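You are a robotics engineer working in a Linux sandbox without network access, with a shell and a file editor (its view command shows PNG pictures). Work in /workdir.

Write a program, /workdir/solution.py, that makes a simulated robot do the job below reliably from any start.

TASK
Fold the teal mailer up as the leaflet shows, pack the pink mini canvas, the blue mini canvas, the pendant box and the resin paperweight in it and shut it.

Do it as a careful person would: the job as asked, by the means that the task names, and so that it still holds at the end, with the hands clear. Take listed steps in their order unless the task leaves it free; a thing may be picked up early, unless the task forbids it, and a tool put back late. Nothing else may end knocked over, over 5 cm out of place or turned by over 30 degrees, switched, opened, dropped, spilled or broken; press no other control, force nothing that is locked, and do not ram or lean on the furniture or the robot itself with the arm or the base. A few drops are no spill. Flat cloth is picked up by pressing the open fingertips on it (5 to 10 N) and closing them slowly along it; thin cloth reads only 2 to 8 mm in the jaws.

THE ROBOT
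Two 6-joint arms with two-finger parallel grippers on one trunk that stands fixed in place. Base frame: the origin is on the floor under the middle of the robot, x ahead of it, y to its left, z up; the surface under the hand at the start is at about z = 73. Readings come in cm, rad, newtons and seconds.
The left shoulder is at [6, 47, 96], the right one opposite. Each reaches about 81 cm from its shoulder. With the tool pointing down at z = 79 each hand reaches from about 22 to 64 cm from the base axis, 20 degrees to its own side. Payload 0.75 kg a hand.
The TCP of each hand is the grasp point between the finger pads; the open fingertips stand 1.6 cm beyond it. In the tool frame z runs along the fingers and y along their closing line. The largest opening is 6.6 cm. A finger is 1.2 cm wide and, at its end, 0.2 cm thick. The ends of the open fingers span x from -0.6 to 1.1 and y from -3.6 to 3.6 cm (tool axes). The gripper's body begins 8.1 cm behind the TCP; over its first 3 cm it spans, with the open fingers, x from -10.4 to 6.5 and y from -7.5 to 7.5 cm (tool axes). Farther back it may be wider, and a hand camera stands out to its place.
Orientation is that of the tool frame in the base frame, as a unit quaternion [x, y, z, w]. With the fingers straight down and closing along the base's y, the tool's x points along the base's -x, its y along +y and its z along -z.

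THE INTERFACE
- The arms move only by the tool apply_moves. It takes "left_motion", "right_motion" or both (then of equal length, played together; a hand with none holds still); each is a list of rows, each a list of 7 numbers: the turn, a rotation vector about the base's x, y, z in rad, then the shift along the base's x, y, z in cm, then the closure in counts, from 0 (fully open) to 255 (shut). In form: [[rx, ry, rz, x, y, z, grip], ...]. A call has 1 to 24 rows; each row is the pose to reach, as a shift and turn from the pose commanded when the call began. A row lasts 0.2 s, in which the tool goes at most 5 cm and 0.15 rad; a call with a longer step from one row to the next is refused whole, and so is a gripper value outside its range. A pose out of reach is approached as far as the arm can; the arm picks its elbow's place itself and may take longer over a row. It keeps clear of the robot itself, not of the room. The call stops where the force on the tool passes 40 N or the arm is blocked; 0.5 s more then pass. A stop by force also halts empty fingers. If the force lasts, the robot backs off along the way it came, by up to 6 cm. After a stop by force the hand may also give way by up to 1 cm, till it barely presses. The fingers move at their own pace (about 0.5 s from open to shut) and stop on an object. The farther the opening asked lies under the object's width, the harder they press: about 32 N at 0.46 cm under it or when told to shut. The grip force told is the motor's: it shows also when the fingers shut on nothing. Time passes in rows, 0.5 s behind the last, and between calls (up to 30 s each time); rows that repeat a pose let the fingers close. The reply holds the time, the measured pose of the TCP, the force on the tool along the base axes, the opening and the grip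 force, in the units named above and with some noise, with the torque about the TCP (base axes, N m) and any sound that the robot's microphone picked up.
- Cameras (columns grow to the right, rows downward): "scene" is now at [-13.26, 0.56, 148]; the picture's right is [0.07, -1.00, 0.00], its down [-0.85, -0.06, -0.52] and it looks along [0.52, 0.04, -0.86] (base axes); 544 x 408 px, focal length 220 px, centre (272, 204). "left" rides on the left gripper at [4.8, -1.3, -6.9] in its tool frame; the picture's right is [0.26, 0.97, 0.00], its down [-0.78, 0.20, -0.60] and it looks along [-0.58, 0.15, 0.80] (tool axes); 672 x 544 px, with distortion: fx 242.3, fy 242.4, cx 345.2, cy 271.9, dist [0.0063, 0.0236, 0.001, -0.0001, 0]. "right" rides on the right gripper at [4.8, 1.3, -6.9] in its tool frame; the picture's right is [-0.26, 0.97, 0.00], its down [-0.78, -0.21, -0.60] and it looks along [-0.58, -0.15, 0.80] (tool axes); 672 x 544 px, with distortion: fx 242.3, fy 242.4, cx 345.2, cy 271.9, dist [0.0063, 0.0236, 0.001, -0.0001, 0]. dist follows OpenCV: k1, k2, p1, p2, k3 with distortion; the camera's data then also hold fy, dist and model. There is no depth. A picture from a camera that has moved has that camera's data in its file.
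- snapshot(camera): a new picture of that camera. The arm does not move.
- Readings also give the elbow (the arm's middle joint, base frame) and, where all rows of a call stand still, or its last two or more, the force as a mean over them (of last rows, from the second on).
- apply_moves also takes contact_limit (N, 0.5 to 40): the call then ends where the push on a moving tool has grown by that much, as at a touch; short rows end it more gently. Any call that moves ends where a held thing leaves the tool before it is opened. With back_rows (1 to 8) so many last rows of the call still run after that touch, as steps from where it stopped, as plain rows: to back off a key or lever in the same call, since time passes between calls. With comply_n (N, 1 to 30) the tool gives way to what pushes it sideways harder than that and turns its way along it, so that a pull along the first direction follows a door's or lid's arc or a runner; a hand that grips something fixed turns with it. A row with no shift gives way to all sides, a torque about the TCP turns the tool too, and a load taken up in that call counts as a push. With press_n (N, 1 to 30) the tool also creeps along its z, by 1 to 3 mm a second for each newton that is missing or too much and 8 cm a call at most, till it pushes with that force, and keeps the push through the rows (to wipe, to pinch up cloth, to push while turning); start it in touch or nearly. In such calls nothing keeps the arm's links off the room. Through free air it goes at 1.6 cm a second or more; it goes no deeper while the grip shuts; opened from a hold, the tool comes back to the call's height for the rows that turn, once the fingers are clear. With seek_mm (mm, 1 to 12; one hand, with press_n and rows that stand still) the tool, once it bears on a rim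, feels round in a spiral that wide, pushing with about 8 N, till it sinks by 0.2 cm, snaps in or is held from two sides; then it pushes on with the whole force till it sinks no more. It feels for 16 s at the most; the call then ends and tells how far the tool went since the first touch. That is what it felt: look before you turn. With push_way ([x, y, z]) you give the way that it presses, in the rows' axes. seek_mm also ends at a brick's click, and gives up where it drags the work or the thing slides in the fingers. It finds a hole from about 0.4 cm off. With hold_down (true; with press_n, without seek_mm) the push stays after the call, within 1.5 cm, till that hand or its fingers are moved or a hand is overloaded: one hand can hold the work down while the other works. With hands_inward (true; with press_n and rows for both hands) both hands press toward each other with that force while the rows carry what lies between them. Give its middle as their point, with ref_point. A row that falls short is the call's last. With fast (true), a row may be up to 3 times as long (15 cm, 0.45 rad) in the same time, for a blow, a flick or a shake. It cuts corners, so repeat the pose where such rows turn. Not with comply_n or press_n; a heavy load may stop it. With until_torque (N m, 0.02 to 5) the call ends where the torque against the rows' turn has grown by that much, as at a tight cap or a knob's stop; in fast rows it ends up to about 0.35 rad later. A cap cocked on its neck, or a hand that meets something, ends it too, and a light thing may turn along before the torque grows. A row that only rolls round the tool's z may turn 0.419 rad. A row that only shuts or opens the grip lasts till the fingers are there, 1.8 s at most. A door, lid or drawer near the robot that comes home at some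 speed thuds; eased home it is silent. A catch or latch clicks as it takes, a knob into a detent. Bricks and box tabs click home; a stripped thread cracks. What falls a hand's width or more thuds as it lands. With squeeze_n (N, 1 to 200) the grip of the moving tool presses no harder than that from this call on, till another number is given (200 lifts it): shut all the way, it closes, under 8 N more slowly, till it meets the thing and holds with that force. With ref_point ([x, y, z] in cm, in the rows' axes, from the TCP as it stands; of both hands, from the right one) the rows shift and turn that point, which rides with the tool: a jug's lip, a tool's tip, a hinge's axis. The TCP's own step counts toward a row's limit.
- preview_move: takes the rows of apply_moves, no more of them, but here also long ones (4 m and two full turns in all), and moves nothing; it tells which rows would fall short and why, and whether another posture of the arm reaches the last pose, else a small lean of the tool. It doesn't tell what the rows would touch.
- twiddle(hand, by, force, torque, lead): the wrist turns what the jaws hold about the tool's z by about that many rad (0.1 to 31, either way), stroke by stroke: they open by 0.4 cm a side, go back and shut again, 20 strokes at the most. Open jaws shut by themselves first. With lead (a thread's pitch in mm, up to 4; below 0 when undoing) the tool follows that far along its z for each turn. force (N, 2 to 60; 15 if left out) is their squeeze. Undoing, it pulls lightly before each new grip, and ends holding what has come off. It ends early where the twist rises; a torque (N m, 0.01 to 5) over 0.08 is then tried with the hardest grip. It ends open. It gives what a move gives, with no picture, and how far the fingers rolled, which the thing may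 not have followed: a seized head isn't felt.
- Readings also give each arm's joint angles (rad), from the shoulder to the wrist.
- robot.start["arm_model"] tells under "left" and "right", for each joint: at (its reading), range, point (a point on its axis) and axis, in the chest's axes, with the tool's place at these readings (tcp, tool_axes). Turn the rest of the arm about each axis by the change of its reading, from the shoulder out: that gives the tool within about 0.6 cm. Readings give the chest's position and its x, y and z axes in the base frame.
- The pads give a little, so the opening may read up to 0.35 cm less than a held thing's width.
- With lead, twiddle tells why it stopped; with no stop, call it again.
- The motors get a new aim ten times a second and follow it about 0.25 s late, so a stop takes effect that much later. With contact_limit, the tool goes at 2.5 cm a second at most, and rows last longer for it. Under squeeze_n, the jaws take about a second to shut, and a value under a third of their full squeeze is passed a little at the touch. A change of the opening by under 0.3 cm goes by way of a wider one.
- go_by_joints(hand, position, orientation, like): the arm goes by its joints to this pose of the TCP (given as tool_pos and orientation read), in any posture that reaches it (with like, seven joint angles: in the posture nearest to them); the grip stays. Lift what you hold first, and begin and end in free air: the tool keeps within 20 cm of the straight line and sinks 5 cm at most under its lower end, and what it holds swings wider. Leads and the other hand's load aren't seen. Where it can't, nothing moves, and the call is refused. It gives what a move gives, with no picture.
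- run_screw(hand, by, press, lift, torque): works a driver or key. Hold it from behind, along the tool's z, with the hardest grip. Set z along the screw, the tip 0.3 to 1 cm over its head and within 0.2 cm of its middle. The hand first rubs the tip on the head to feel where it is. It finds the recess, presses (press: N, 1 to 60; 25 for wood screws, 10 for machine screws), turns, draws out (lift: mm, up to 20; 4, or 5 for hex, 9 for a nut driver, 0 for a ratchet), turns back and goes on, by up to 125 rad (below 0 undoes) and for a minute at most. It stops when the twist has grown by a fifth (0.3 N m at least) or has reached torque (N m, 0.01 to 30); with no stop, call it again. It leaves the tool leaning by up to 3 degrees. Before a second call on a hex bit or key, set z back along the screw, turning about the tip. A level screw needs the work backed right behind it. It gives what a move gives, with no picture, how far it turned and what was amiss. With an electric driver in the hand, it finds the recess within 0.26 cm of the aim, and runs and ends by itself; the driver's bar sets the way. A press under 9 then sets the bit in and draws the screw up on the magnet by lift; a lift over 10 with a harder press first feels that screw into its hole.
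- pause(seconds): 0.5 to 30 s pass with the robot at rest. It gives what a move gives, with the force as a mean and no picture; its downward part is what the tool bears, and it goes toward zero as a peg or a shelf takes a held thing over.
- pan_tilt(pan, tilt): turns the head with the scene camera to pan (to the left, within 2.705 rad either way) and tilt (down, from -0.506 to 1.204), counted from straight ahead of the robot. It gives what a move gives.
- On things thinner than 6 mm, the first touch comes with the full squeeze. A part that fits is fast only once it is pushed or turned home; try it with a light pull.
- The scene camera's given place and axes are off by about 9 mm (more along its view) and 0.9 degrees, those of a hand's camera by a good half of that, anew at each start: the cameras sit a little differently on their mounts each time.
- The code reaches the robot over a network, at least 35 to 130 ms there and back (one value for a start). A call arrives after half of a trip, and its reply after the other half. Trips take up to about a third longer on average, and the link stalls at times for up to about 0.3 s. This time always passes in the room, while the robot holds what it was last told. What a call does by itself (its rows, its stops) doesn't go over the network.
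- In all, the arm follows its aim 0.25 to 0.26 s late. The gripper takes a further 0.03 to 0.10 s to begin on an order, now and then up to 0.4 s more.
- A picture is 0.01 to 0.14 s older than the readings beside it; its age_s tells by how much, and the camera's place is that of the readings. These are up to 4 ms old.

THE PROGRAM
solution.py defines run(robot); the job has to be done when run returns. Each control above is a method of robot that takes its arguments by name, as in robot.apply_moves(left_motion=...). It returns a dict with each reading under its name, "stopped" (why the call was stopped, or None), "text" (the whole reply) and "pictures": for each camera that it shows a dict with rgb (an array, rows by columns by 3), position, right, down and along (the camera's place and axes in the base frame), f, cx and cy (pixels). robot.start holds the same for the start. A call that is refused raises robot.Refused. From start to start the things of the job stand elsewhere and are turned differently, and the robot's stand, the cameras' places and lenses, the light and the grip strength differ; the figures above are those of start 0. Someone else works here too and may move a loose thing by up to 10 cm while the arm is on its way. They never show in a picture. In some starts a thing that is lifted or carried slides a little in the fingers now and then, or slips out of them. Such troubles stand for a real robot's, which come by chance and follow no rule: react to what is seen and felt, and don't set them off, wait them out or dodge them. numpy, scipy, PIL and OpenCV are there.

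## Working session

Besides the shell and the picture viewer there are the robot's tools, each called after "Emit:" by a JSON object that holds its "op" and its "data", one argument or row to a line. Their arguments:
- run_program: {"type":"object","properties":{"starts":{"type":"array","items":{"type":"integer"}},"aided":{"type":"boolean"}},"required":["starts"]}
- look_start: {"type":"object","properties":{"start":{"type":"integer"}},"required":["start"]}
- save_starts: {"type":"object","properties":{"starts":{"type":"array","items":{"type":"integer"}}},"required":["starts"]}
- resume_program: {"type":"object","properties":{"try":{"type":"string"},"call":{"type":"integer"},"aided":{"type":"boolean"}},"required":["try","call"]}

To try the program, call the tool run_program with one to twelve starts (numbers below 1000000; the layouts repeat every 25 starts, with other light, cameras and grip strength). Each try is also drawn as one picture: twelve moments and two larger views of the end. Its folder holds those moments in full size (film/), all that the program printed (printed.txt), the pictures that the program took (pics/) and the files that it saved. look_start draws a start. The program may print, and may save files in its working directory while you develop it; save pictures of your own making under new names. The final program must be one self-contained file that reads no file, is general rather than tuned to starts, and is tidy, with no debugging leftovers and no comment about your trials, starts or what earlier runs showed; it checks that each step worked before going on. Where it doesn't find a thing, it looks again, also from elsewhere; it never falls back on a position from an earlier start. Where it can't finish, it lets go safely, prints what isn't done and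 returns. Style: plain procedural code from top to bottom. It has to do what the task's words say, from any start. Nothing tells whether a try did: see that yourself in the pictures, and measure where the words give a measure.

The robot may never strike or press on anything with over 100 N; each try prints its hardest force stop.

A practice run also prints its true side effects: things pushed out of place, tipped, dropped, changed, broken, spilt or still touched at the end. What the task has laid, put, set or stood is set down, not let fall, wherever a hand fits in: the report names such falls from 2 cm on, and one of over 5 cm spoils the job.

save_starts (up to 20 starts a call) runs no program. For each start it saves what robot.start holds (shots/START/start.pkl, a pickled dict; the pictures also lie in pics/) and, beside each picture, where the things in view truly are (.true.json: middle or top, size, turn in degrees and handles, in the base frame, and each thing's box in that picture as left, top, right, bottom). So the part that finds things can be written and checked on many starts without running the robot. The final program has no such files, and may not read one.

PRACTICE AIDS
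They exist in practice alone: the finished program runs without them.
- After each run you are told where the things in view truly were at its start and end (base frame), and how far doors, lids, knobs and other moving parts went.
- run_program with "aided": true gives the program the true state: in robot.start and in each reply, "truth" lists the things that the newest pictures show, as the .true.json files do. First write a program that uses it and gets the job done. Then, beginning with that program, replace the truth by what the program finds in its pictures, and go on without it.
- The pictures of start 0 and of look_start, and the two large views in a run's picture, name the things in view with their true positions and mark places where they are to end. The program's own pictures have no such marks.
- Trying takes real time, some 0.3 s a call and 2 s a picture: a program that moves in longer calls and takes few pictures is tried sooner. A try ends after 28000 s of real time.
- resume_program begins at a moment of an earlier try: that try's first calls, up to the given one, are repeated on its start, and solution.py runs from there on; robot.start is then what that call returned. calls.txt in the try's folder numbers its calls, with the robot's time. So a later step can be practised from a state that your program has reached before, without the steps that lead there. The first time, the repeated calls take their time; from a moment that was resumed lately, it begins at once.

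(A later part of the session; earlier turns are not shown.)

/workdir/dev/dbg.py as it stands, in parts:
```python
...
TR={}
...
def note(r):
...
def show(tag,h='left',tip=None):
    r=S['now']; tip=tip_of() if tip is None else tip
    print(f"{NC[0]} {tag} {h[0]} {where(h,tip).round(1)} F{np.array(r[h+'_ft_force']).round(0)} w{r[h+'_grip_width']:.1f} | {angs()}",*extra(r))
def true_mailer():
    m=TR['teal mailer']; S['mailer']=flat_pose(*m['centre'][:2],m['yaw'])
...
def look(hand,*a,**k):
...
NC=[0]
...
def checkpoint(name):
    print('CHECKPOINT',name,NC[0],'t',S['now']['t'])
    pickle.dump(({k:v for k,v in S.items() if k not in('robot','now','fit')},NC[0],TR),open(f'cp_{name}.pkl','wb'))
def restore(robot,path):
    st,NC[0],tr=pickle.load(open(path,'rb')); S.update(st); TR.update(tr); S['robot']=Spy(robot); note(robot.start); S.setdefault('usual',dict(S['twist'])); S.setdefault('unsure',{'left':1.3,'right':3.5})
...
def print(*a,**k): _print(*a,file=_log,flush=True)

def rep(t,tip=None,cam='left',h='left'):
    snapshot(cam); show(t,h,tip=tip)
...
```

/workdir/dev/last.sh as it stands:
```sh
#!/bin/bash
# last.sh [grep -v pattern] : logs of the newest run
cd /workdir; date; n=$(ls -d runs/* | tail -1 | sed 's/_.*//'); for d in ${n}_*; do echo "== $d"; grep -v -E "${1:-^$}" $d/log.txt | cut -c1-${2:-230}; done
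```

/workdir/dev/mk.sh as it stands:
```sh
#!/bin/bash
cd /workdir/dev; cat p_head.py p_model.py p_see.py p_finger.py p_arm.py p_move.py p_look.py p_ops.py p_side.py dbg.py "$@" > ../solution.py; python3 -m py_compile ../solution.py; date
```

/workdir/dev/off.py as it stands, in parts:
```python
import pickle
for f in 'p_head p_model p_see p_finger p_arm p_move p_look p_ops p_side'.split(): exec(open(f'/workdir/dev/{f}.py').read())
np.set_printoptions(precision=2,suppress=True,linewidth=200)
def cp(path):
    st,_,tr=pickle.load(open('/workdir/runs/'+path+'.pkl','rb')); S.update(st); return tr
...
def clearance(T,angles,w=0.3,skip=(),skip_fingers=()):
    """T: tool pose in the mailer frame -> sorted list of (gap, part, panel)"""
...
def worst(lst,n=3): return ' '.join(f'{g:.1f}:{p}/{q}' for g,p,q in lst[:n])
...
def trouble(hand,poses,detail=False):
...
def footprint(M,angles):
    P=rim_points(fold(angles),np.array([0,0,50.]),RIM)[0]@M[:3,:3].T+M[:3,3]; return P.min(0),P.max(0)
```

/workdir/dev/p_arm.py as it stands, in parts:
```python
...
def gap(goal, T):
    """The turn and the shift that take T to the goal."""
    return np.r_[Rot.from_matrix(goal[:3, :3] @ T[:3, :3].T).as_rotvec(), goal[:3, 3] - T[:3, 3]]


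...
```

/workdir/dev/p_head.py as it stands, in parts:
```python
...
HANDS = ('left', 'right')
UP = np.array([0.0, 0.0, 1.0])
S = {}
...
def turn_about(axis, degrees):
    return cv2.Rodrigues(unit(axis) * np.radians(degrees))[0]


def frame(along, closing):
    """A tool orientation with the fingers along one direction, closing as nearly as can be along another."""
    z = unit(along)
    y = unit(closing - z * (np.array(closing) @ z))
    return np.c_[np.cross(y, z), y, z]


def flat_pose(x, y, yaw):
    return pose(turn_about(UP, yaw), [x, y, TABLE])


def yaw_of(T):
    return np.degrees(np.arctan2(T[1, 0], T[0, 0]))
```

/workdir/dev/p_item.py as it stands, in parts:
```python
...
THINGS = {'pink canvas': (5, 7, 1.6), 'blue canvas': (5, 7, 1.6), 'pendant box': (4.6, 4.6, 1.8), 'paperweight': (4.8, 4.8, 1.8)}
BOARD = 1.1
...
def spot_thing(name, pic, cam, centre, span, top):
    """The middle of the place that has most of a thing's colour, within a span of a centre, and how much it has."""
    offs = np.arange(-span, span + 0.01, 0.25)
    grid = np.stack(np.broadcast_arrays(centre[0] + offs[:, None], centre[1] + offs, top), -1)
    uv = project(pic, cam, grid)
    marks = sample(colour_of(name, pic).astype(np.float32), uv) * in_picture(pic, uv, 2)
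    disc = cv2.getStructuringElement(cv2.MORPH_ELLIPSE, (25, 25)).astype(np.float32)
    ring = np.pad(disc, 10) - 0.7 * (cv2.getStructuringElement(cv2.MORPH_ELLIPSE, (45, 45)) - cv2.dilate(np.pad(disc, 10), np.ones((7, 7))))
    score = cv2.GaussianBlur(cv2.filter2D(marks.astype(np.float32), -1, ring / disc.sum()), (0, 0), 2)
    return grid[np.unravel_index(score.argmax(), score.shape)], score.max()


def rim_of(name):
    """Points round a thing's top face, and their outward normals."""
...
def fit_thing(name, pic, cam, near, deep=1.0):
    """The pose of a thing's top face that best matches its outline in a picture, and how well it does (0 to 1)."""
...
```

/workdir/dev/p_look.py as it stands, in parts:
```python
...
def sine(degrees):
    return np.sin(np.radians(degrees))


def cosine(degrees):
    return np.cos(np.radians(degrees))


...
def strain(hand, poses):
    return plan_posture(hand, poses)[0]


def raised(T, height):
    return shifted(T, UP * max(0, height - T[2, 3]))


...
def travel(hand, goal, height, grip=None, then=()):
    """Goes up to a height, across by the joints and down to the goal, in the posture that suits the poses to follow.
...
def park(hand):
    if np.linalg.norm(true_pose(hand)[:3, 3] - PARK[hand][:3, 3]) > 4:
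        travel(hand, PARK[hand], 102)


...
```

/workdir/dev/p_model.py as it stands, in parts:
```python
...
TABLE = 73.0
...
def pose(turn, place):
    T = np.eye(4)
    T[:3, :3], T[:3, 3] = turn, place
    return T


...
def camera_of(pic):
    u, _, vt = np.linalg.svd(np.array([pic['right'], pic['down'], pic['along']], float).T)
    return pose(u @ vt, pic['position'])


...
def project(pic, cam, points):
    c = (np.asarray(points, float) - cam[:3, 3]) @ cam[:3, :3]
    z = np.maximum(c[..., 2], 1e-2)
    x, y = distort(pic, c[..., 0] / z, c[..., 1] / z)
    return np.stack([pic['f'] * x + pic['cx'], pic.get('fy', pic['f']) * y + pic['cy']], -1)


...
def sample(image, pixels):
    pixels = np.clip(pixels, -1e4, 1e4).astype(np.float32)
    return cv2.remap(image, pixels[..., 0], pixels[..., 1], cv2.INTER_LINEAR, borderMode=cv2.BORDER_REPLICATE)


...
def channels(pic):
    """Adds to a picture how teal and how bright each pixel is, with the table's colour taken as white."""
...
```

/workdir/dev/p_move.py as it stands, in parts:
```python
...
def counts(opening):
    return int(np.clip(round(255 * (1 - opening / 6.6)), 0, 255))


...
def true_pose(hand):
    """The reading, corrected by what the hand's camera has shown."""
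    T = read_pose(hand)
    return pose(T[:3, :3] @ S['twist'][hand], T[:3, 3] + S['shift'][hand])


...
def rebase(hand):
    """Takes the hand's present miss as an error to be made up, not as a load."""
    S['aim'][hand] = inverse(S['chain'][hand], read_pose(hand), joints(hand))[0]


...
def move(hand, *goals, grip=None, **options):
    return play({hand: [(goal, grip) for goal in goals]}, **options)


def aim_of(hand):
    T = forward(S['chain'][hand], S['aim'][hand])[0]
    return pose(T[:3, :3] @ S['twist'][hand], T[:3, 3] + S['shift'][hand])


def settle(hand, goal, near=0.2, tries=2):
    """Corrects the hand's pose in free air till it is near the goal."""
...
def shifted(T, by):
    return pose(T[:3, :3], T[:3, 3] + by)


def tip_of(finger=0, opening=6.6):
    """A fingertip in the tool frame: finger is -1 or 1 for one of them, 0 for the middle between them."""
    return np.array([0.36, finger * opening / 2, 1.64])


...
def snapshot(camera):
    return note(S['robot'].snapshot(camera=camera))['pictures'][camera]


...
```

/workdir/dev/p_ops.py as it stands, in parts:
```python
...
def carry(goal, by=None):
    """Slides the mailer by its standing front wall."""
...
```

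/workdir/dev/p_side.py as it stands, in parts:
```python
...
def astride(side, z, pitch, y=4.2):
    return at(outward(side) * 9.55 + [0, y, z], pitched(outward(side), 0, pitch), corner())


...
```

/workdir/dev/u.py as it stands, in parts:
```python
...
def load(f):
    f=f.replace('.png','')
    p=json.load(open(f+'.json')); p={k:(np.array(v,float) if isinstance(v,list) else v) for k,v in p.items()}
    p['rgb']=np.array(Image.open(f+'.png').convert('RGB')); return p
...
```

```bash
cd /workdir/dev; cat > t30.py <<'E'
exec(open('/workdir/dev/off.py').read()); exec(open('/workdir/dev/p_item.py').read())
cp('074_start14/cp_homeL'); S['twist']={h:np.eye(3) for h in HANDS}; S['shift']={h:np.zeros(3) for h in HANDS}
A=dict(front=87,back=85,**{k+s:v for s in 'LR' for k,v in dict(outer=90,top=82,inner=98,fear=90,bear=90).items()})
def hold_of(name, way, pitch):
    turn = turn_about(UP, way) @ frame(-UP, [1,0,0]) @ turn_about([0,1,0], pitch)
    return pose(turn, [0,0,0.35-THINGS[name][2]] - turn @ tip_of())
for way,p in ((0,15),(180,-20),(180,-25),(180,-30)):
    for y in (-0.3,0.3,0.9):
        T=pose(np.eye(3),[3.4,y,1.88])@hold_of('pink canvas',way,p)
        print(way,p,y,worst([c for c in clearance(T,A,5.9) if c[2] not in('table','floor')],6),'| up6',worst(clearance(shifted(T,6*UP),A,5.9),2))
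for st in ((42,35,-90),(44,35,-105),(42,38,-100),(45,38,-100),(46,36,-110),(41.5,28.5,-131)):
    M=flat_pose(*st); print(st,[round(trouble('left',[shifted(M@pose(np.eye(3),[x,0.3,1.88])@hold_of('pink canvas',180,-25),z*UP) for z in (9,0)]),2) for x in (-3.4,3.4)],footprint(M,A))
E
python3 t30.py
```

```text
0 15 -0.3 0.0:f+/innerR 0.0:f+/topR 0.5:f+/fearR 0.6:f+/outerR 1.5:f+/bearR 2.3:f+/front | up6 2.3:wrist/front 2.4:f+/innerR
0 15 0.3 0.0:f+/innerR 0.0:f+/topR 0.6:f+/fearR 0.6:f+/outerR 1.2:f+/bearR 2.3:wrist/front | up6 2.3:wrist/front 2.4:f+/innerR
0 15 0.9 0.0:f+/innerR 0.0:f+/topR 0.6:f+/outerR 0.7:f+/fearR 1.1:f+/bearR 2.1:cube/lid | up6 2.3:wrist/front 2.4:f+/innerR
180 -20 -0.3 0.0:f-/innerR 0.0:f-/topR 0.3:f-/fearR 0.5:f-/outerR 0.8:box/lid 1.5:box/tuck | up6 1.3:box/tuck 2.3:cube/front
180 -20 0.3 0.0:f-/innerR 0.0:f-/topR 0.2:box/lid 0.4:f-/fearR 0.5:f-/outerR 1.1:box/tuck | up6 0.7:box/tuck 2.3:cube/front
180 -20 0.9 0.0:f-/innerR 0.0:f-/topR 0.1:box/lid 0.5:f-/fearR 0.5:f-/outerR 0.7:box/tuck | up6 0.1:box/tuck 2.3:cube/front
180 -25 -0.3 0.0:f-/innerR 0.0:f-/topR 0.2:f-/fearR 0.4:f-/outerR 1.4:cube/front 1.5:f+/front | up6 2.3:f-/innerR 2.3:rail/front
180 -25 0.3 0.0:f-/innerR 0.0:f-/topR 0.2:f-/fearR 0.4:f-/outerR 1.1:cube/front 1.6:box/lid | up6 2.1:box/tuck 2.3:cube/front
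180 -25 0.9 0.0:f-/innerR 0.0:f-/topR 0.2:f-/fearR 0.4:f-/outerR 0.8:cube/front 1.0:box/lid | up6 1.5:box/tuck 2.3:cube/front
180 -30 -0.3 0.0:f-/innerR 0.0:f-/topR 0.1:f-/fearR 0.2:f-/outerR 0.8:f+/front 0.8:f-/front | up6 2.3:f+/front 2.3:f-/front
180 -30 0.3 0.0:f-/innerR 0.0:f-/topR 0.1:f-/fearR 0.2:f-/outerR 1.0:cube/front 1.4:f+/front | up6 2.3:cube/front 2.3:f-/innerR
180 -30 0.9 0.0:f-/innerR 0.0:f-/topR 0.1:f-/fearR 0.2:f-/outerR 0.5:cube/front 1.6:f-/bearR | up6 2.3:cube/front 2.3:f-/innerR
(42, 35, -90) [np.float64(0.56), np.float64(0.16)] (array([35.82, 21.45, 73.14]), array([49.71, 48.55, 95.42]))
(44, 35, -105) [np.float64(0.45), np.float64(0.37)] (array([35.61, 20.09, 73.14]), array([54.3 , 46.35, 95.42]))
(42, 38, -100) [np.float64(0.02), np.float64(0.82)] (array([34.29, 23.43, 73.14]), array([51.28, 50.18, 95.42]))
(45, 38, -100) [np.float64(0.25), np.float64(0.31)] (array([37.29, 23.43, 73.14]), array([54.28, 50.18, 95.42]))
(46, 36, -110) [np.float64(0.1), np.float64(0.0)] (array([36.99, 20.86, 73.14]), array([57.24, 47.18, 95.42]))
(41.5, 28.5, -131) [np.float64(0.14), np.float64(0.53)] (array([30.7 , 13.66, 73.14]), array([55.7 , 39.68, 95.42]))
```

```bash
cd /workdir/dev; cat > p_pack.py <<'E'


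# ---------------------------------------------------------------- packing
# name -> where its top is to be in the mailer frame: the canvases side by side, the small things on them
BERTHS = {'pink canvas': (-3.1, 0.2, 1.88), 'blue canvas': (3.1, 0.2, 1.88), 'pendant box': (-3.0, 0.2, 3.68), 'paperweight': (3.0, 0.2, 3.68)}
SYMMETRY = {'pink canvas': 180, 'blue canvas': 180, 'pendant box': 90, 'paperweight': 30}
LEAST_COLOUR = {'pink canvas': 0.03, 'blue canvas': 0.12, 'pendant box': 0.2, 'paperweight': 0.06}


def hold_of(name, way, pitch):
    """The tool's pose on a thing, in the frame of its top face, with the wrist leaning toward the camera's side by pitch."""
    turn = turn_about(UP, way) @ frame(-UP, [-1, 0, 0]) @ turn_about([0, 1, 0], -pitch)
    return pose(turn, UP * (0.4 - THINGS[name][2]) - turn @ tip_of())


def see_thing(name):
    """A thing's pose and the picture of the head's camera that shows it, or None."""
    for pan, tilt in ((0.0, 0.98), (-0.35, 0.9), (0.45, 0.95)):
        note(S['robot'].pan_tilt(pan=pan, tilt=tilt))
        pic = snapshot('scene')
        spot, share = spot_thing(name, pic, camera_of(pic), (45, 4), (23, 44), TABLE + THINGS[name][2] + BOARD / 2)
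        if share > LEAST_COLOUR[name]:
            return fit_thing(name, pic, camera_of(pic), spot, 0)[0], pic
    return None, pic


def look_at_thing(hand, name, near):
    """A thing's pose as a hand's camera shows it, turned as nearly as its shape allows like the pose expected; or None."""
    pic = snapshot(hand)
    cam = true_pose(hand) @ S['mount'][hand]
    spot, share = spot_thing(name, pic, cam, near[:2, 3], (12, 12), near[2, 3])
    T, match = fit_thing(name, pic, cam, spot)
    print('   thing', name, 'share %.2f match %.2f' % (share, match), T[:3, 3], '%.0f' % yaw_of(T), 'true', thing_truth(name))
    pickle.dump(dict(pic=pic['rgb'], meta={k: v for k, v in pic.items() if np.size(v) < 20}, cam=cam, near=near, T=T, name=name, true=thing_truth(name)), open('thing%03d.pkl' % NC[0], 'wb'))
    if share < LEAST_COLOUR[name] or match < 0.45:
        return None
    period = SYMMETRY[name]
    turn = 0 if name == 'paperweight' else (yaw_of(T) - yaw_of(near) + period / 2) % period - period / 2
    return pose(turn_about(UP, yaw_of(near) + turn), T[:3, 3])


def holds(hand, name):
    return abs(S['now'][hand + '_grip_width'] - THINGS[name][0]) < 0.7


def choose_hold(name, T):
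    """The hand and the hold that take a thing most easily. The left hand with a pitch of 25 can pack it straight away."""
    best = np.inf, None
    for cost, hand, pitch, skew in ((0, 'left', 25, 0), (0.7, 'right', 25, 0), (1.0, 'right', 38, 0), (1.1, 'left', 38, 0),
                                    (1.5, 'right', 38, 18), (1.5, 'right', 38, -18), (1.6, 'left', 38, 18), (1.6, 'left', 38, -18)):
        for way in range(skew, 360 + skew, SYMMETRY[name]):
            grasp = T @ hold_of(name, way, pitch)
            if cost < best[0] and reach_of(hand, grasp) < 61:
                ease = cost + strain(hand, [shifted(grasp, 5 * UP), grasp]) + 0.02 * max(0, reach_of(hand, grasp) - 50)
                best = min(best, (ease, (hand, way, pitch)), key=lambda b: b[0])
    return best[1]


def reach_of(hand, T):
    """How far the wrist is from the shoulder."""
    return np.linalg.norm(T[:3, 3] - 20 * T[:3, 2] - S['chain'][hand]['points'][1])


def take_thing(hand, name, T, hold):
    """Looks at a thing from just above, grasps and lifts it. Gives its pose as seen, and whether the hand has it."""
    travel(hand, shifted(T @ hold, 5 * UP), TABLE + 14, grip=0, then=[T @ hold])
    seen = look_at_thing(hand, name, T)
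    if seen is None or np.linalg.norm(gap(seen, T) * [0, 0, 12, 1, 1, 0]) > 5:
        return seen, False
    if np.linalg.norm(gap(seen, T) * [0, 0, 12, 1, 1, 0]) > 1.5:
        move(hand, shifted(seen @ hold, 4 * UP))
        again = look_at_thing(hand, name, seen)
        seen = seen if again is None else again
    grasp = seen @ hold
    move(hand, shifted(grasp, 2.2 * UP))
    settle(hand, shifted(grasp, 2.2 * UP))
    move(hand, grasp, step=1.2)
    settle(hand, grasp, 0.3, 1)
    move(hand, *[aim_of(hand)] * 6, grip=255, squeeze_n=20, touching=True)
    show('gripped', hand)
    if not holds(hand, name):
        let_go(hand, 6.6)
        return seen, False
    move(hand, shifted(grasp, 3.2 * UP))
    return seen, holds(hand, name)


def let_go(hand, opening, rise=6):
    move(hand, *[aim_of(hand)] * 3, grip=counts(opening), squeeze_n=200, touching=True)
    rebase(hand)
    move(hand, shifted(aim_of(hand), rise * UP))


def set_down(hand, name, T, opening):
    """Lowers what the hand holds till the tool is at a pose, and lets go. Tells whether the hand still had it there."""
    move(hand, shifted(T, 1.5 * UP), step=2.5)
    settle(hand, shifted(T, 1.5 * UP))
    move(hand, shifted(T, -0.2 * UP), step=1, touching=True)
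    had = holds(hand, name)
    show('down', hand); snapshot(hand); print('   true', thing_truth(name))
    let_go(hand, opening, 8)
    return had


def relay_place(hand, name, hold, pic, error):
    """A clear place on the table where this hand can set a thing down and the left hand can easily take it.
    error is how far things truly lie from where the picture of the head's camera shows them."""
    ring = np.array([(r * cosine(a), r * sine(a), 0) for r in (0, 2.5, 4.5, 6) for a in range(0, 360, 20)])
    shoulder = S['chain'][hand]['points'][1]
    options = []
    for x in np.arange(29.0, 50, 1.5):
        for y in np.arange(-3.0, 17, 1.5):
            place = np.array([x, y, TABLE + THINGS[name][2]])
            colour = sample(channels(pic)['white'], project(pic, camera_of(pic), (ring + [x, y, TABLE] - error)[None]))[0]
            taken = np.mean((colour.min(1) < 0.72) | (np.ptp(colour, axis=1) > 0.15))
            facing = np.degrees(np.arctan2(*(shoulder - place)[1::-1]) - np.arctan2(hold[1, 0], hold[0, 0]))
            T = pose(turn_about(UP, facing), place)
            far = min(reach_of('left', T @ hold_of(name, way, 25)) for way in range(0, 360, SYMMETRY[name]))
            options.append((30 * taken + max(0, reach_of(hand, T @ hold) - 56) + max(0, far - 54) + 0.3 * max(0, y - 11) + 0.3 * max(0, 33 - x), T))
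    return min(options, key=lambda o: o[0])[1]


def berth_of(name):
    return S['mailer'] @ pose(np.eye(3), BERTHS[name])


def stow(name):
    """Carries what the left hand holds into the mailer. Tells whether it then lies there."""
    hold = hold_of(name, 0, 25)
    beside = shifted(berth_of(name) @ hold, S['mailer'][:3, :3] @ [17, -3, 0])
    travel('left', pose(beside[:3, :3], [*beside[:2, 3], TABLE + 9.5]), TABLE + 6, then=[raised(berth_of(name) @ hold, TABLE + 9.5), berth_of(name) @ hold])
    if holds('left', name):
        move('left', raised(berth_of(name) @ hold, TABLE + 9.8))
    if not holds('left', name):
        return False
    look('left', {'back': 2, 'lid': 2})
    move('left', raised(berth_of(name) @ hold, TABLE + 9.5))
    set_down('left', name, berth_of(name) @ hold, THINGS[name][0] + 0.75)
    move('left', shifted(aim_of('left'), 2 * UP), grip=0)
    look('left', {'back': 2, 'lid': 2})
    return lies_inside(name, look_at_thing('left', name, berth_of(name)))


def lies_inside(name, T):
    return T is not None and (np.abs((np.linalg.inv(S['mailer']) @ T)[:2, 3]) < (7, 4.5)).all()


def pack(name):
    T = None
    for _ in range(8):
        if T is None:
            for hand in HANDS:
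                park(hand)
            T, pic = see_thing(name)
            if T is None or lies_inside(name, T):
                return T is not None
            rough = T
            print('scene', name, T[:3, 3], yaw_of(T), thing_truth(name))
        choice = choose_hold(name, T)
        print('choice', choice)
        if choice is None:
            return False
        hand, way, pitch = choice
        park('right' if hand == 'left' else 'left')
        hold = hold_of(name, way, pitch)
        T, taken = take_thing(hand, name, T, hold)
        if taken and (hand, pitch) == ('left', 25):
            if stow(name):
                return True
            T = None
        elif taken:
            error = (T - rough)[:3, 3] * (1, 1, 0)
            T = relay_place(hand, name, hold, pic, error if np.linalg.norm(error) < 4.5 else 0 * error)
            print('relay to', T[:3, 3], yaw_of(T))
            travel(hand, shifted(T @ hold, 4.3 * UP), TABLE + 6, then=[T @ hold])
            if not (holds(hand, name) and set_down(hand, name, T @ hold, 6.6)):
                T = None
    return False
E
python3 - <<'E'
s=open('p_item.py').read()
s=s.replace("""    offs = np.arange(-span, span + 0.01, 0.25)
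    grid = np.stack(np.broadcast_arrays(centre[0] + offs[:, None], centre[1] + offs, top), -1)""","""    xs, ys = (middle + np.arange(-half, half + 0.01, 0.25) for middle, half in zip(centre, span))
    grid = np.stack(np.broadcast_arrays(xs[:, None], ys, top), -1)""")
open('p_item.py','w').write(s)
s=open('dbg.py').read()
s+='''def thing_truth(name):
    e=TR.get({'pink canvas':'pink mini canvas','blue canvas':'blue mini canvas','paperweight':'resin paperweight'}.get(name,name))
    return None if e is None else (e['centre'][:2],e['foot_top_z'][1],e['yaw'],e['tilt'])
'''
open('dbg.py','w').write(s)
E
sed -i 's/p_side.py dbg.py/p_side.py p_item.py p_pack.py dbg.py/' mk.sh; sed -i 's/p_ops p_side/p_ops p_side p_item p_pack/' off.py
cat > l1.py <<'E'
def run(robot):
    restore(robot,'/workdir/runs/074_start14/cp_homeL.pkl'); side='L'
    S['angles'].update(outerL=90,topL=82,innerL=98,fearL=90,bearL=90,back=85,front=87); true_mailer()
    park('right')
    move('left', astride(side, 3.5, 25), touching=True, grip=counts(3.0)); rebase('left')
    move('left', astride(side, 9, 25)); rep('out')
    print(look('left',{'back':2,'lid':2},2))
    print(carry(flat_pose(45,37,-108))); checkpoint('packing')
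    for name in THINGS:
        print(name, pack(name)); checkpoint(name.split()[0])
    park('left'); snapshot('scene')
E
./mk.sh l1.py
```

```text
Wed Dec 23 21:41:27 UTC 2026
```

Emit:
{"op": "resume_program", "data": {
  "try": "074_start14",
  "call": 376,
  "aided": true
}}

```text
start 14: the program ran to its end; ended at 795 s after 147 calls; force stops 2, the hardest at 49 N; side effects: none; picture: runs/075_start14/film.png
truly, at the start (base frame, cm): teal mailer middle [38.6, 31.0, 73.1], turned -27.0 degrees; pink mini canvas middle [28.1, -7.0, 74.9], turned -15.0 degrees; teal mailer inside top [38.8, 31.3, 73.3], turned -27.0 degrees; blue mini canvas middle [36.0, -9.1, 74.9], turned -22.0 degrees; pendant box middle [31.6, 3.4, 75.0], turned -25.0 degrees; resin paperweight middle [39.5, 1.3, 75.0], turned -19.0 degrees; order board middle [33.8, -2.6, 73.5], turned -19.0 degrees; teal mailer left outer wall middle [27.3, 36.8, 73.1], turned to -0.0 degrees (shut 90.0, open 0.0); teal mailer back wall middle [42.6, 38.8, 73.1], turned to -0.0 degrees (shut 90.0, open 0.0); teal mailer front wall middle [34.6, 23.2, 73.1], turned to 0.0 degrees (shut 90.0, open 0.0); teal mailer left wall top middle [24.4, 38.3, 73.1], turned to -0.0 degrees (shut 90.0, open 0.0); teal mailer left back ear middle [31.8, 44.2, 73.1], turned to 0.0 degrees (shut 90.0, open 0.0); teal mailer left front ear middle [23.9, 28.8, 73.1], turned to -0.0 degrees (shut 90.0, open 0.0); teal mailer left inner wall middle [21.6, 39.7, 73.1], turned to 0.0 degrees (shut 90.0, open 0.0); teal mailer right outer wall middle [50.0, 25.2, 73.1], turned to -0.0 degrees (shut 90.0, open 0.0); teal mailer lid middle [46.6, 46.5, 73.1], turned to -0.0 degrees (shut 90.0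, open 0.0)
truly, at the end (base frame, cm): teal mailer middle [60.8, 59.0, 79.0], turned 156.0 degrees; pink mini canvas middle [48.4, 39.7, 73.8], turned 69.0 degrees; teal mailer inside top [60.7, 58.9, 78.6], turned 156.0 degrees; blue mini canvas middle [45.1, 34.6, 73.8], turned -110.0 degrees; pendant box middle [46.6, 40.9, 75.5], turned -19.0 degrees; resin paperweight middle [44.6, 34.7, 75.5], turned 25.0 degrees; teal mailer right wall top middle [49.7, 57.7, 79.6], turned to 88.5 degrees (shut 90.0, open 0.0); teal mailer right outer wall middle [50.6, 60.5, 79.3], turned to 89.5 degrees (shut 90.0, open 0.0); teal mailer right lid wing middle [46.5, 53.6, 77.0], turned to -15.4 degrees (shut 90.0, open 0.0); teal mailer front wall middle [59.9, 57.0, 85.4], turned to 86.6 degrees (shut 90.0, open 0.0); teal mailer tuck flap middle [54.1, 44.4, 83.3], turned to 1.2 degrees (shut 90.0, open 0.0); purple poured coaster middle [46.5, -50.5, 73.4], turned -86.0 degrees; teal mailer lid middle [56.5, 49.6, 77.3], turned to 46.1 degrees (shut 90.0, open 0.0); teal mailer back wall middle [59.3, 55.8, 73.1], turned to 84.0 degrees (shut 90.0, open 0.0); teal mailer left front ear middle [68.4, 52.8, 82.8], turned to 89.5 degrees (shut 90.0, open 0.0)
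truly, parts that move: teal mailer left outer wall turns from 90 (shut) to 0 (open) degrees: -0 at the start, -0 to 90.5 on the way, 89.5 at the end; teal mailer back wall turns from 90 (shut) to 0 (open) degrees: -0 at the start, -0 to 85.3 on the way, 84 at the end; teal mailer front wall turns from 90 (shut) to 0 (open) degrees: 0 at the start, 0 to 86.7 on the way, 86.6 at the end; teal mailer left wall top turns from 90 (shut) to 0 (open) degrees: -0 at the start, -0 to 95.4 on the way, 84.2 at the end; teal mailer left back ear turns from 90 (shut) to 0 (open) degrees: 0 at the start, 0 to 90.1 on the way, 89.5 at the end; teal mailer left front ear turns from 90 (shut) to 0 (open) degrees: -0 at the start, -0 to 90.1 on the way, 89.5 at the end; teal mailer left inner wall turns from 90 (shut) to 0 (open) degrees: 0 at the start, 0 to 108.7 on the way, 95.1 at the end; teal mailer right outer wall turns from 90 (shut) to 0 (open) degrees: -0 at the start, -0 to 89.5 on the way, 89.5 at the end
```

```bash
/workdir/dev/last.sh '^$' 260
```

```text
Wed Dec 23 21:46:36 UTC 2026
== runs/075_start14
  joints 378 right [ 12. -25.   0. 115.  -2.  92.   9.] -> [ 13. -24.   0. 115.  -2.  92.   9.] t 609.4 612.2
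382 out l [-9.8  4.6  9.4] F[-2. -0. -8.] w3.0 | [42.5, 29.0, 73.1] y-131 t0 back=85 bearL=90 fearL=90 front=87 innerL=98 outerL=90 topL=82
383 look0 l ok 108/200 err [-0.1  -0.41] -0.5 lid=1(0) back=85(85) tw[-2.3  1.  -1. ] sh[-0.   0.   0.1] 0.2s
True
385 look1 l ok 40/87 err [ 0.08 -0.24] -0.9 front=85(87) tw[ 0.5  0.4 -0. ] sh[-0.  -0.  -0.1] 0.2s
387 taken l [-2.5 -6.2  3. ] F[-4.  1. -2.] w0.2 | [42.6, 29.0, 73.3] y-131 t1 back=85 bearL=90 fearL=90 front=87 innerL=98 outerL=90 outerR=90 topL=82 topR=83
392 look2 l ok 37/85 err [ 0.24 -0.19] -1.2 front=85(87) tw[ 0.3  0.3 -0. ] sh[-0.  0. -0.] 0.2s
True
CHECKPOINT packing 392 t 627.8
scene pink canvas [30.69 -7.22 75.15] 164.8072420795468 ([28.1, -7.0], 75.7, -15.0, 0)
choice ('left', 0, 25)
   thing pink canvas share 0.36 match 0.82 [27.69 -6.95 74.97] 166 true ([28.1, -7.0], 75.7, -15.0, 0)
   thing pink canvas share 0.39 match 0.94 [27.65 -7.14 74.97] 164 true ([28.1, -7.0], 75.7, -15.0, 0)
405 gripped l [47.3 -3.2  0.9] F[1. 0. 7.] w4.9 | [40.1, 34.2, 73.1] y-127 t0 back=85 bearR=90 front=87 outerR=90 topR=83
409 look3 l FAIL 0/126 err [ -2.96 -21.49] 33.8 lid=1(4) back=85(85) tw[0. 0. 0.] sh[0. 0. 0.] 0.0s
  STOP 411 stopped in row 3 (left hand): the force on the tool passed its limit at 48 N (the readings are from after the stop); the commanded
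  STOP 413 stopped in row 1 (left hand): the force on the tool passed its limit at 49 N (the readings are from after the stop); the commanded
414 down l [-2.9  1.7  2.6] F[-17.  -4.  26.] w4.9 | [57.3, 53.8, 79.1] y168 t84 back=84 bearR=90 front=87 lid=83 outerR=90 topL=84 topR=88 tuck=2 wingL=-20 wingR=-20
   true ([48.3, 39.6], 77.3, 71.0, 2)
419 look4 l FAIL 0/128 err [-14.66 -21.59] 96.8 lid=1(49) back=85(84) tw[0. 0. 0.] sh[0. 0. 0.] 0.0s
   thing pink canvas share 0.35 match 0.90 [47.89 39.41 74.46] 68 true ([48.4, 39.6], 74.6, 70.0, 0)
pink canvas True
CHECKPOINT pink 420 t 667.4
scene blue canvas [39.32 -9.69 75.15] 159.13248265389288 ([36.0, -9.1], 75.7, -22.0, 0)
choice ('right', 180, 25)
   thing blue canvas share 0.30 match 0.95 [ 37.32 -10.34  75.45] 159 true ([36.0, -9.1], 75.7, -22.0, 0)
   thing blue canvas share 0.28 match 0.95 [ 37.29 -10.22  75.42] 159 true ([36.0, -9.1], 75.7, -22.0, 0)
431 gripped r [46.9  6.9  1.3] F[-8. -7.  7.] w4.9 | [60.1, 58.4, 79.0] y155 t84 back=84 front=87 lid=49 outerR=90 topL=84 topR=88 wingR=-16
relay to [29.  13.5 74.6] 159.19635318815367
   TEXT 435 ["right hand out of reach, approached as far as the arm can: row 1 (row 1: the arm would meet the robot's body; short by 0.6 cm and 0.0 rad)"]
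435 down r [27.  -8.5  1.6] F[-3. -8.  4.] w4.9 | [60.1, 58.4, 79.0] y155 t84 back=84 front=87 innerL=95 lid=49 outerR=90 topL=84 topR=88 wingR=-16 right hand out of reach, approached as far as the arm can: row 1 (row 1: the arm would meet the robot's body; sh
   true ([27.4, 15.0], 75.7, -19.0, 2)
choice ('left', 180, 25)
   TEXT 439 ['right hand out of reach, approached as far as the arm can: row 5 (row 5: the arm is stretched; short by 1.0 cm and 0.0 rad)']
  joints 441 right [ 12. -25.   0. 115.  -2.  92.   9.] -> [ 12. -24.   0. 114.  -2.  92.   9.] t 694.5 697.3
   thing blue canvas share 0.31 match 0.72 [27.91 14.61 74.45] 162 true ([27.4, 15.0], 74.6, -18.0, 0)
   thing blue canvas share 0.31 match 0.77 [27.84 14.51 74.36] 161 true ([27.4, 15.0], 74.6, -18.0, 0)
452 gripped l [26.8 -9.3  0.3] F[-4.  8. 10.] w5.0 | [60.1, 58.4, 79.0] y155 t84 lid=49 wingR=-16
456 look5 l FAIL 0/157 err [-14.66 -21.59] 96.8 lid=1(49) back=85(84) tw[0. 0. 0.] sh[0. 0. 0.] 0.0s
   TEXT 460 ["left hand out of reach, approached as far as the arm can: row 1 (row 1: the arm can't take that pose from this posture; short by 0.6 cm and 0.0 rad)"]
460 down l [3.2 0.3 1.9] F[-6.  2.  6.] w5.0 | [60.1, 58.4, 79.0] y155 t84 back=84 front=87 innerL=95 lid=49 outerL=90 outerR=90 topR=88 wingL=-18 wingR=-16 left hand out of reach, approached as far as the arm can: row 1 (row 1: the arm can't take that pose fr
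   true ([45.0, 34.5], 76.3, -109.0, 3)
465 look6 l FAIL 0/163 err [-14.66 -21.59] 96.8 lid=1(49) back=85(84) tw[0. 0. 0.] sh[0. 0. 0.] 0.0s
   thing blue canvas share 0.30 match 0.89 [45.26 34.14 73.88] 68 true ([45.1, 34.6], 74.6, -110.0, 0)
blue canvas True
CHECKPOINT blue 466 t 726.9
scene pendant box [34.18  4.06 75.35] 66.33422538049301 ([31.6, 3.4], 75.9, -25.0, 0)
choice ('left', 180, 25)
   thing pendant box share 0.65 match 0.96 [31.26  2.73 75.84] 63 true ([31.6, 3.4], 75.9, -25.0, 0)
   thing pendant box share 0.62 match 0.95 [31.34  2.69 75.76] 64 true ([31.6, 3.4], 75.9, -25.0, 0)
479 gripped l [37.  -2.5  1.4] F[-3.  7.  6.] w4.5 | [60.1, 58.4, 79.0] y155 t84 
483 look7 l FAIL 0/118 err [-14.66 -21.59] 96.8 lid=1(49) back=85(84) tw[0. 0. 0.] sh[0. 0. 0.] 0.0s
488 down l [-3. -0.  2.] F[-0.  2.  2.] w4.5 | [60.7, 58.9, 79.2] y155 t86 back=84 front=87 innerL=95 lid=46 outerR=90 topR=88 wingL=-18 wingR=-16
   true ([46.3, 40.3], 76.6, -16.0, 1)
493 look8 l FAIL 0/144 err [-15.36 -22.19] 95.8 lid=1(46) back=85(84) tw[0. 0. 0.] sh[0. 0. 0.] 0.0s
   thing pendant box share 0.62 match 0.99 [46.02 40.12 76.2 ] 73 true ([46.3, 40.3], 76.4, -16.0, 0)
pendant box True
CHECKPOINT pendant 494 t 759.0
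scene paperweight [42.14  1.49 75.35] 0.0 ([39.5, 1.3], 75.9, -19.0, 0)
choice ('left', 210, 25)
   thing paperweight share 0.27 match 0.95 [39.15  0.82 75.22] 0 true ([39.5, 1.3], 75.9, -19.0, 0)
   thing paperweight share 0.30 match 0.95 [39.25  0.75 75.22] 0 true ([39.5, 1.3], 75.9, -19.0, 0)
508 gripped l [36.2  5.7  1.2] F[-5.  9.  8.] w4.7 | [60.8, 59.0, 79.0] y156 t84 
512 look9 l FAIL 0/153 err [-15.36 -22.19] 95.8 lid=1(46) back=85(84) tw[0. 0. 0.] sh[0. 0. 0.] 0.0s
515 down l [3.  0.2 2.1] F[-8.  3.  6.] w4.7 | [60.8, 59.0, 79.0] y156 t84 back=84 front=87 innerL=95 lid=46 outerR=90 topL=84 topR=88 wingL=-18 wingR=-15
   true ([44.6, 34.8], 76.6, 25.0, 1)
520 look10 l FAIL 0/185 err [-15.36 -22.19] 95.8 lid=1(46) back=85(84) tw[0. 0. 0.] sh[0. 0. 0.] 0.0s
   thing paperweight share 0.22 match 0.99 [44.53 34.45 76.09] 0 true ([44.6, 34.7], 76.4, 25.0, 0)
paperweight True
CHECKPOINT paperweight 521 t 790.7
```

View /workdir/runs/075_start14/film.png

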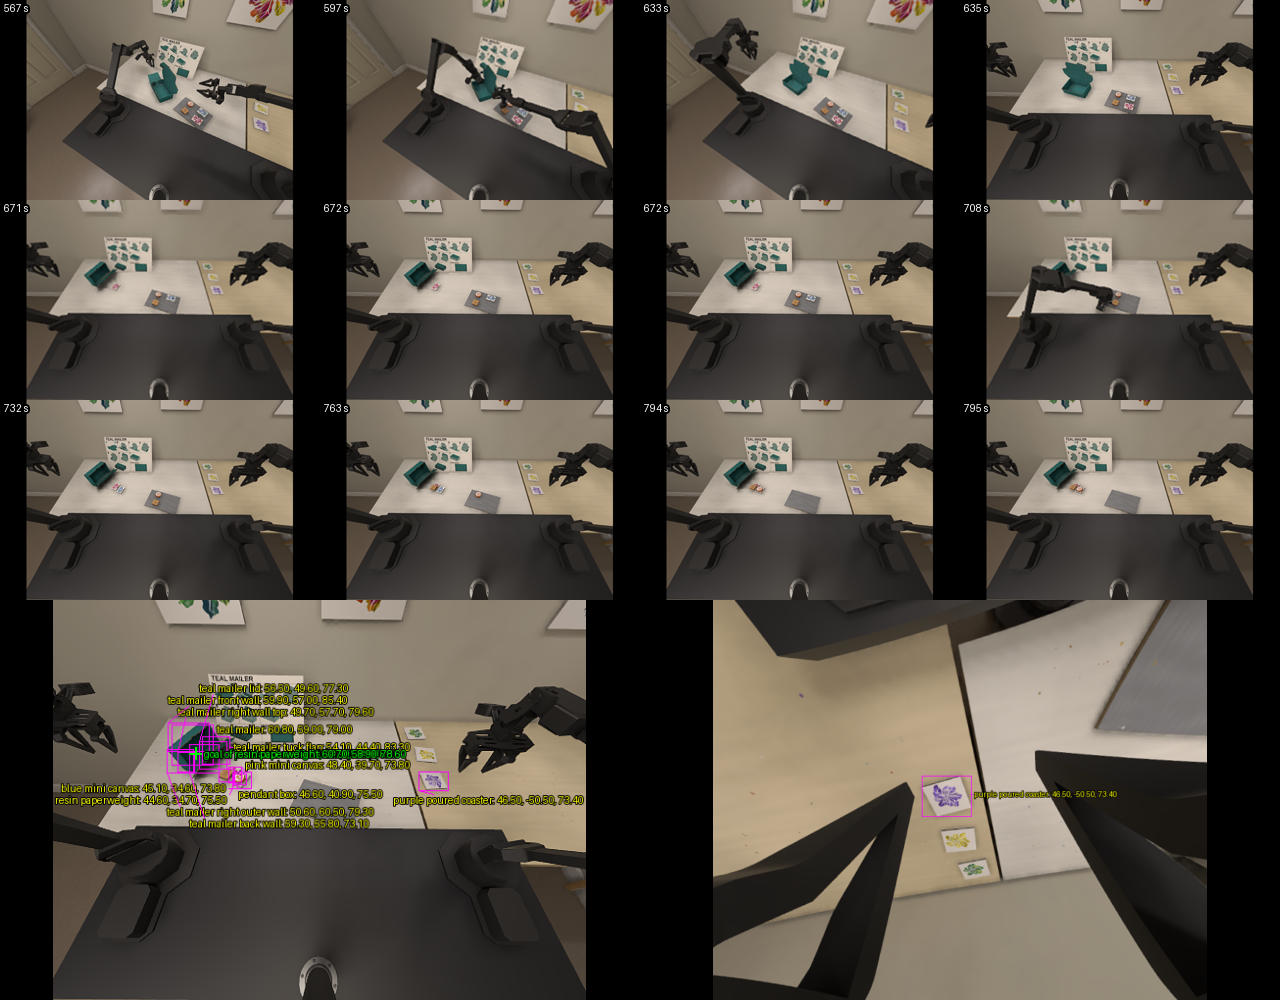

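```bash
cd /workdir; sed -n 392,412p runs/075_start14/calls.txt | cut -c1-200; ls runs/075_start14/pics | grep png | tr '\n' ' ' | cut -c1-900
```

```text
392 627.8 s snapshot
393 633.4 s apply_moves
394 634.8 s pan_tilt
395 634.9 s snapshot
396 640.6 s apply_moves
397 643.0 s apply_moves
398 643.1 s snapshot
399 644.1 s apply_moves
400 644.2 s snapshot
401 645.2 s apply_moves
402 646.0 s apply_moves
403 646.9 s apply_moves
404 647.8 s apply_moves
405 650.0 s apply_moves
406 651.1 s apply_moves
407 655.9 s apply_moves
408 657.7 s apply_moves
409 657.8 s snapshot
410 658.6 s apply_moves
411 660.1 s apply_moves
412 660.9 s apply_moves
425_left.png 431_left.png 432_left.png 434_left.png 441_left.png 445_scene.png 448_left.png 450_left.png 459_left.png 465_left.png 469_left.png 470_left.png 474_scene.png 476_right.png 478_right.png 487_right.png 496_left.png 498_left.png 508_left.png 513_left.png 517_left.png 518_left.png 521_scene.png 524_left.png 526_left.png 535_left.png 541_left.png 545_left.png 546_left.png 549_scene.png 552_left.png 554_left.png 564_left.png 568_left.png 572_left.png 573_left.png 575_scene.png 
```

```bash
cd /workdir/dev; cat > t31.py <<'E'
exec(open('/workdir/dev/off.py').read())
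import glob,sys
tiles=[]
for f in sorted(glob.glob(f'/workdir/runs/{sys.argv[1]}/thing*.pkl'))[int(sys.argv[2])::int(sys.argv[3])][:8]:
    d=pickle.load(open(f,'rb')); pic={**d['meta'],'rgb':d['pic']}; im=d['pic'].copy(); T=d['T']; name=d['name']
    P=rim_of(name)[0]
    for dz,c in ((0,(0,255,0)),(-THINGS[name][2],(255,255,0))):
        for u in project(pic,d['cam'],(P+[0,0,dz])@T[:3,:3].T+T[:3,3]): cv2.circle(im,tuple(int(round(x)) for x in u),1,c,-1)
    u=project(pic,d['cam'],T[:3,3]).astype(int); u=np.clip(u,110,[562,434]); tiles.append(cv2.resize(im[u[1]-110:u[1]+110,u[0]-110:u[0]+110],None,fx=1.5,fy=1.5))
tiles+=[0*tiles[0]]*(8-len(tiles))
cv2.imwrite('m.png',np.vstack([np.hstack(tiles[:4]),np.hstack(tiles[4:])])[...,::-1])
E
python3 t31.py 075_start14 1 2
```

```text
(no output)
```

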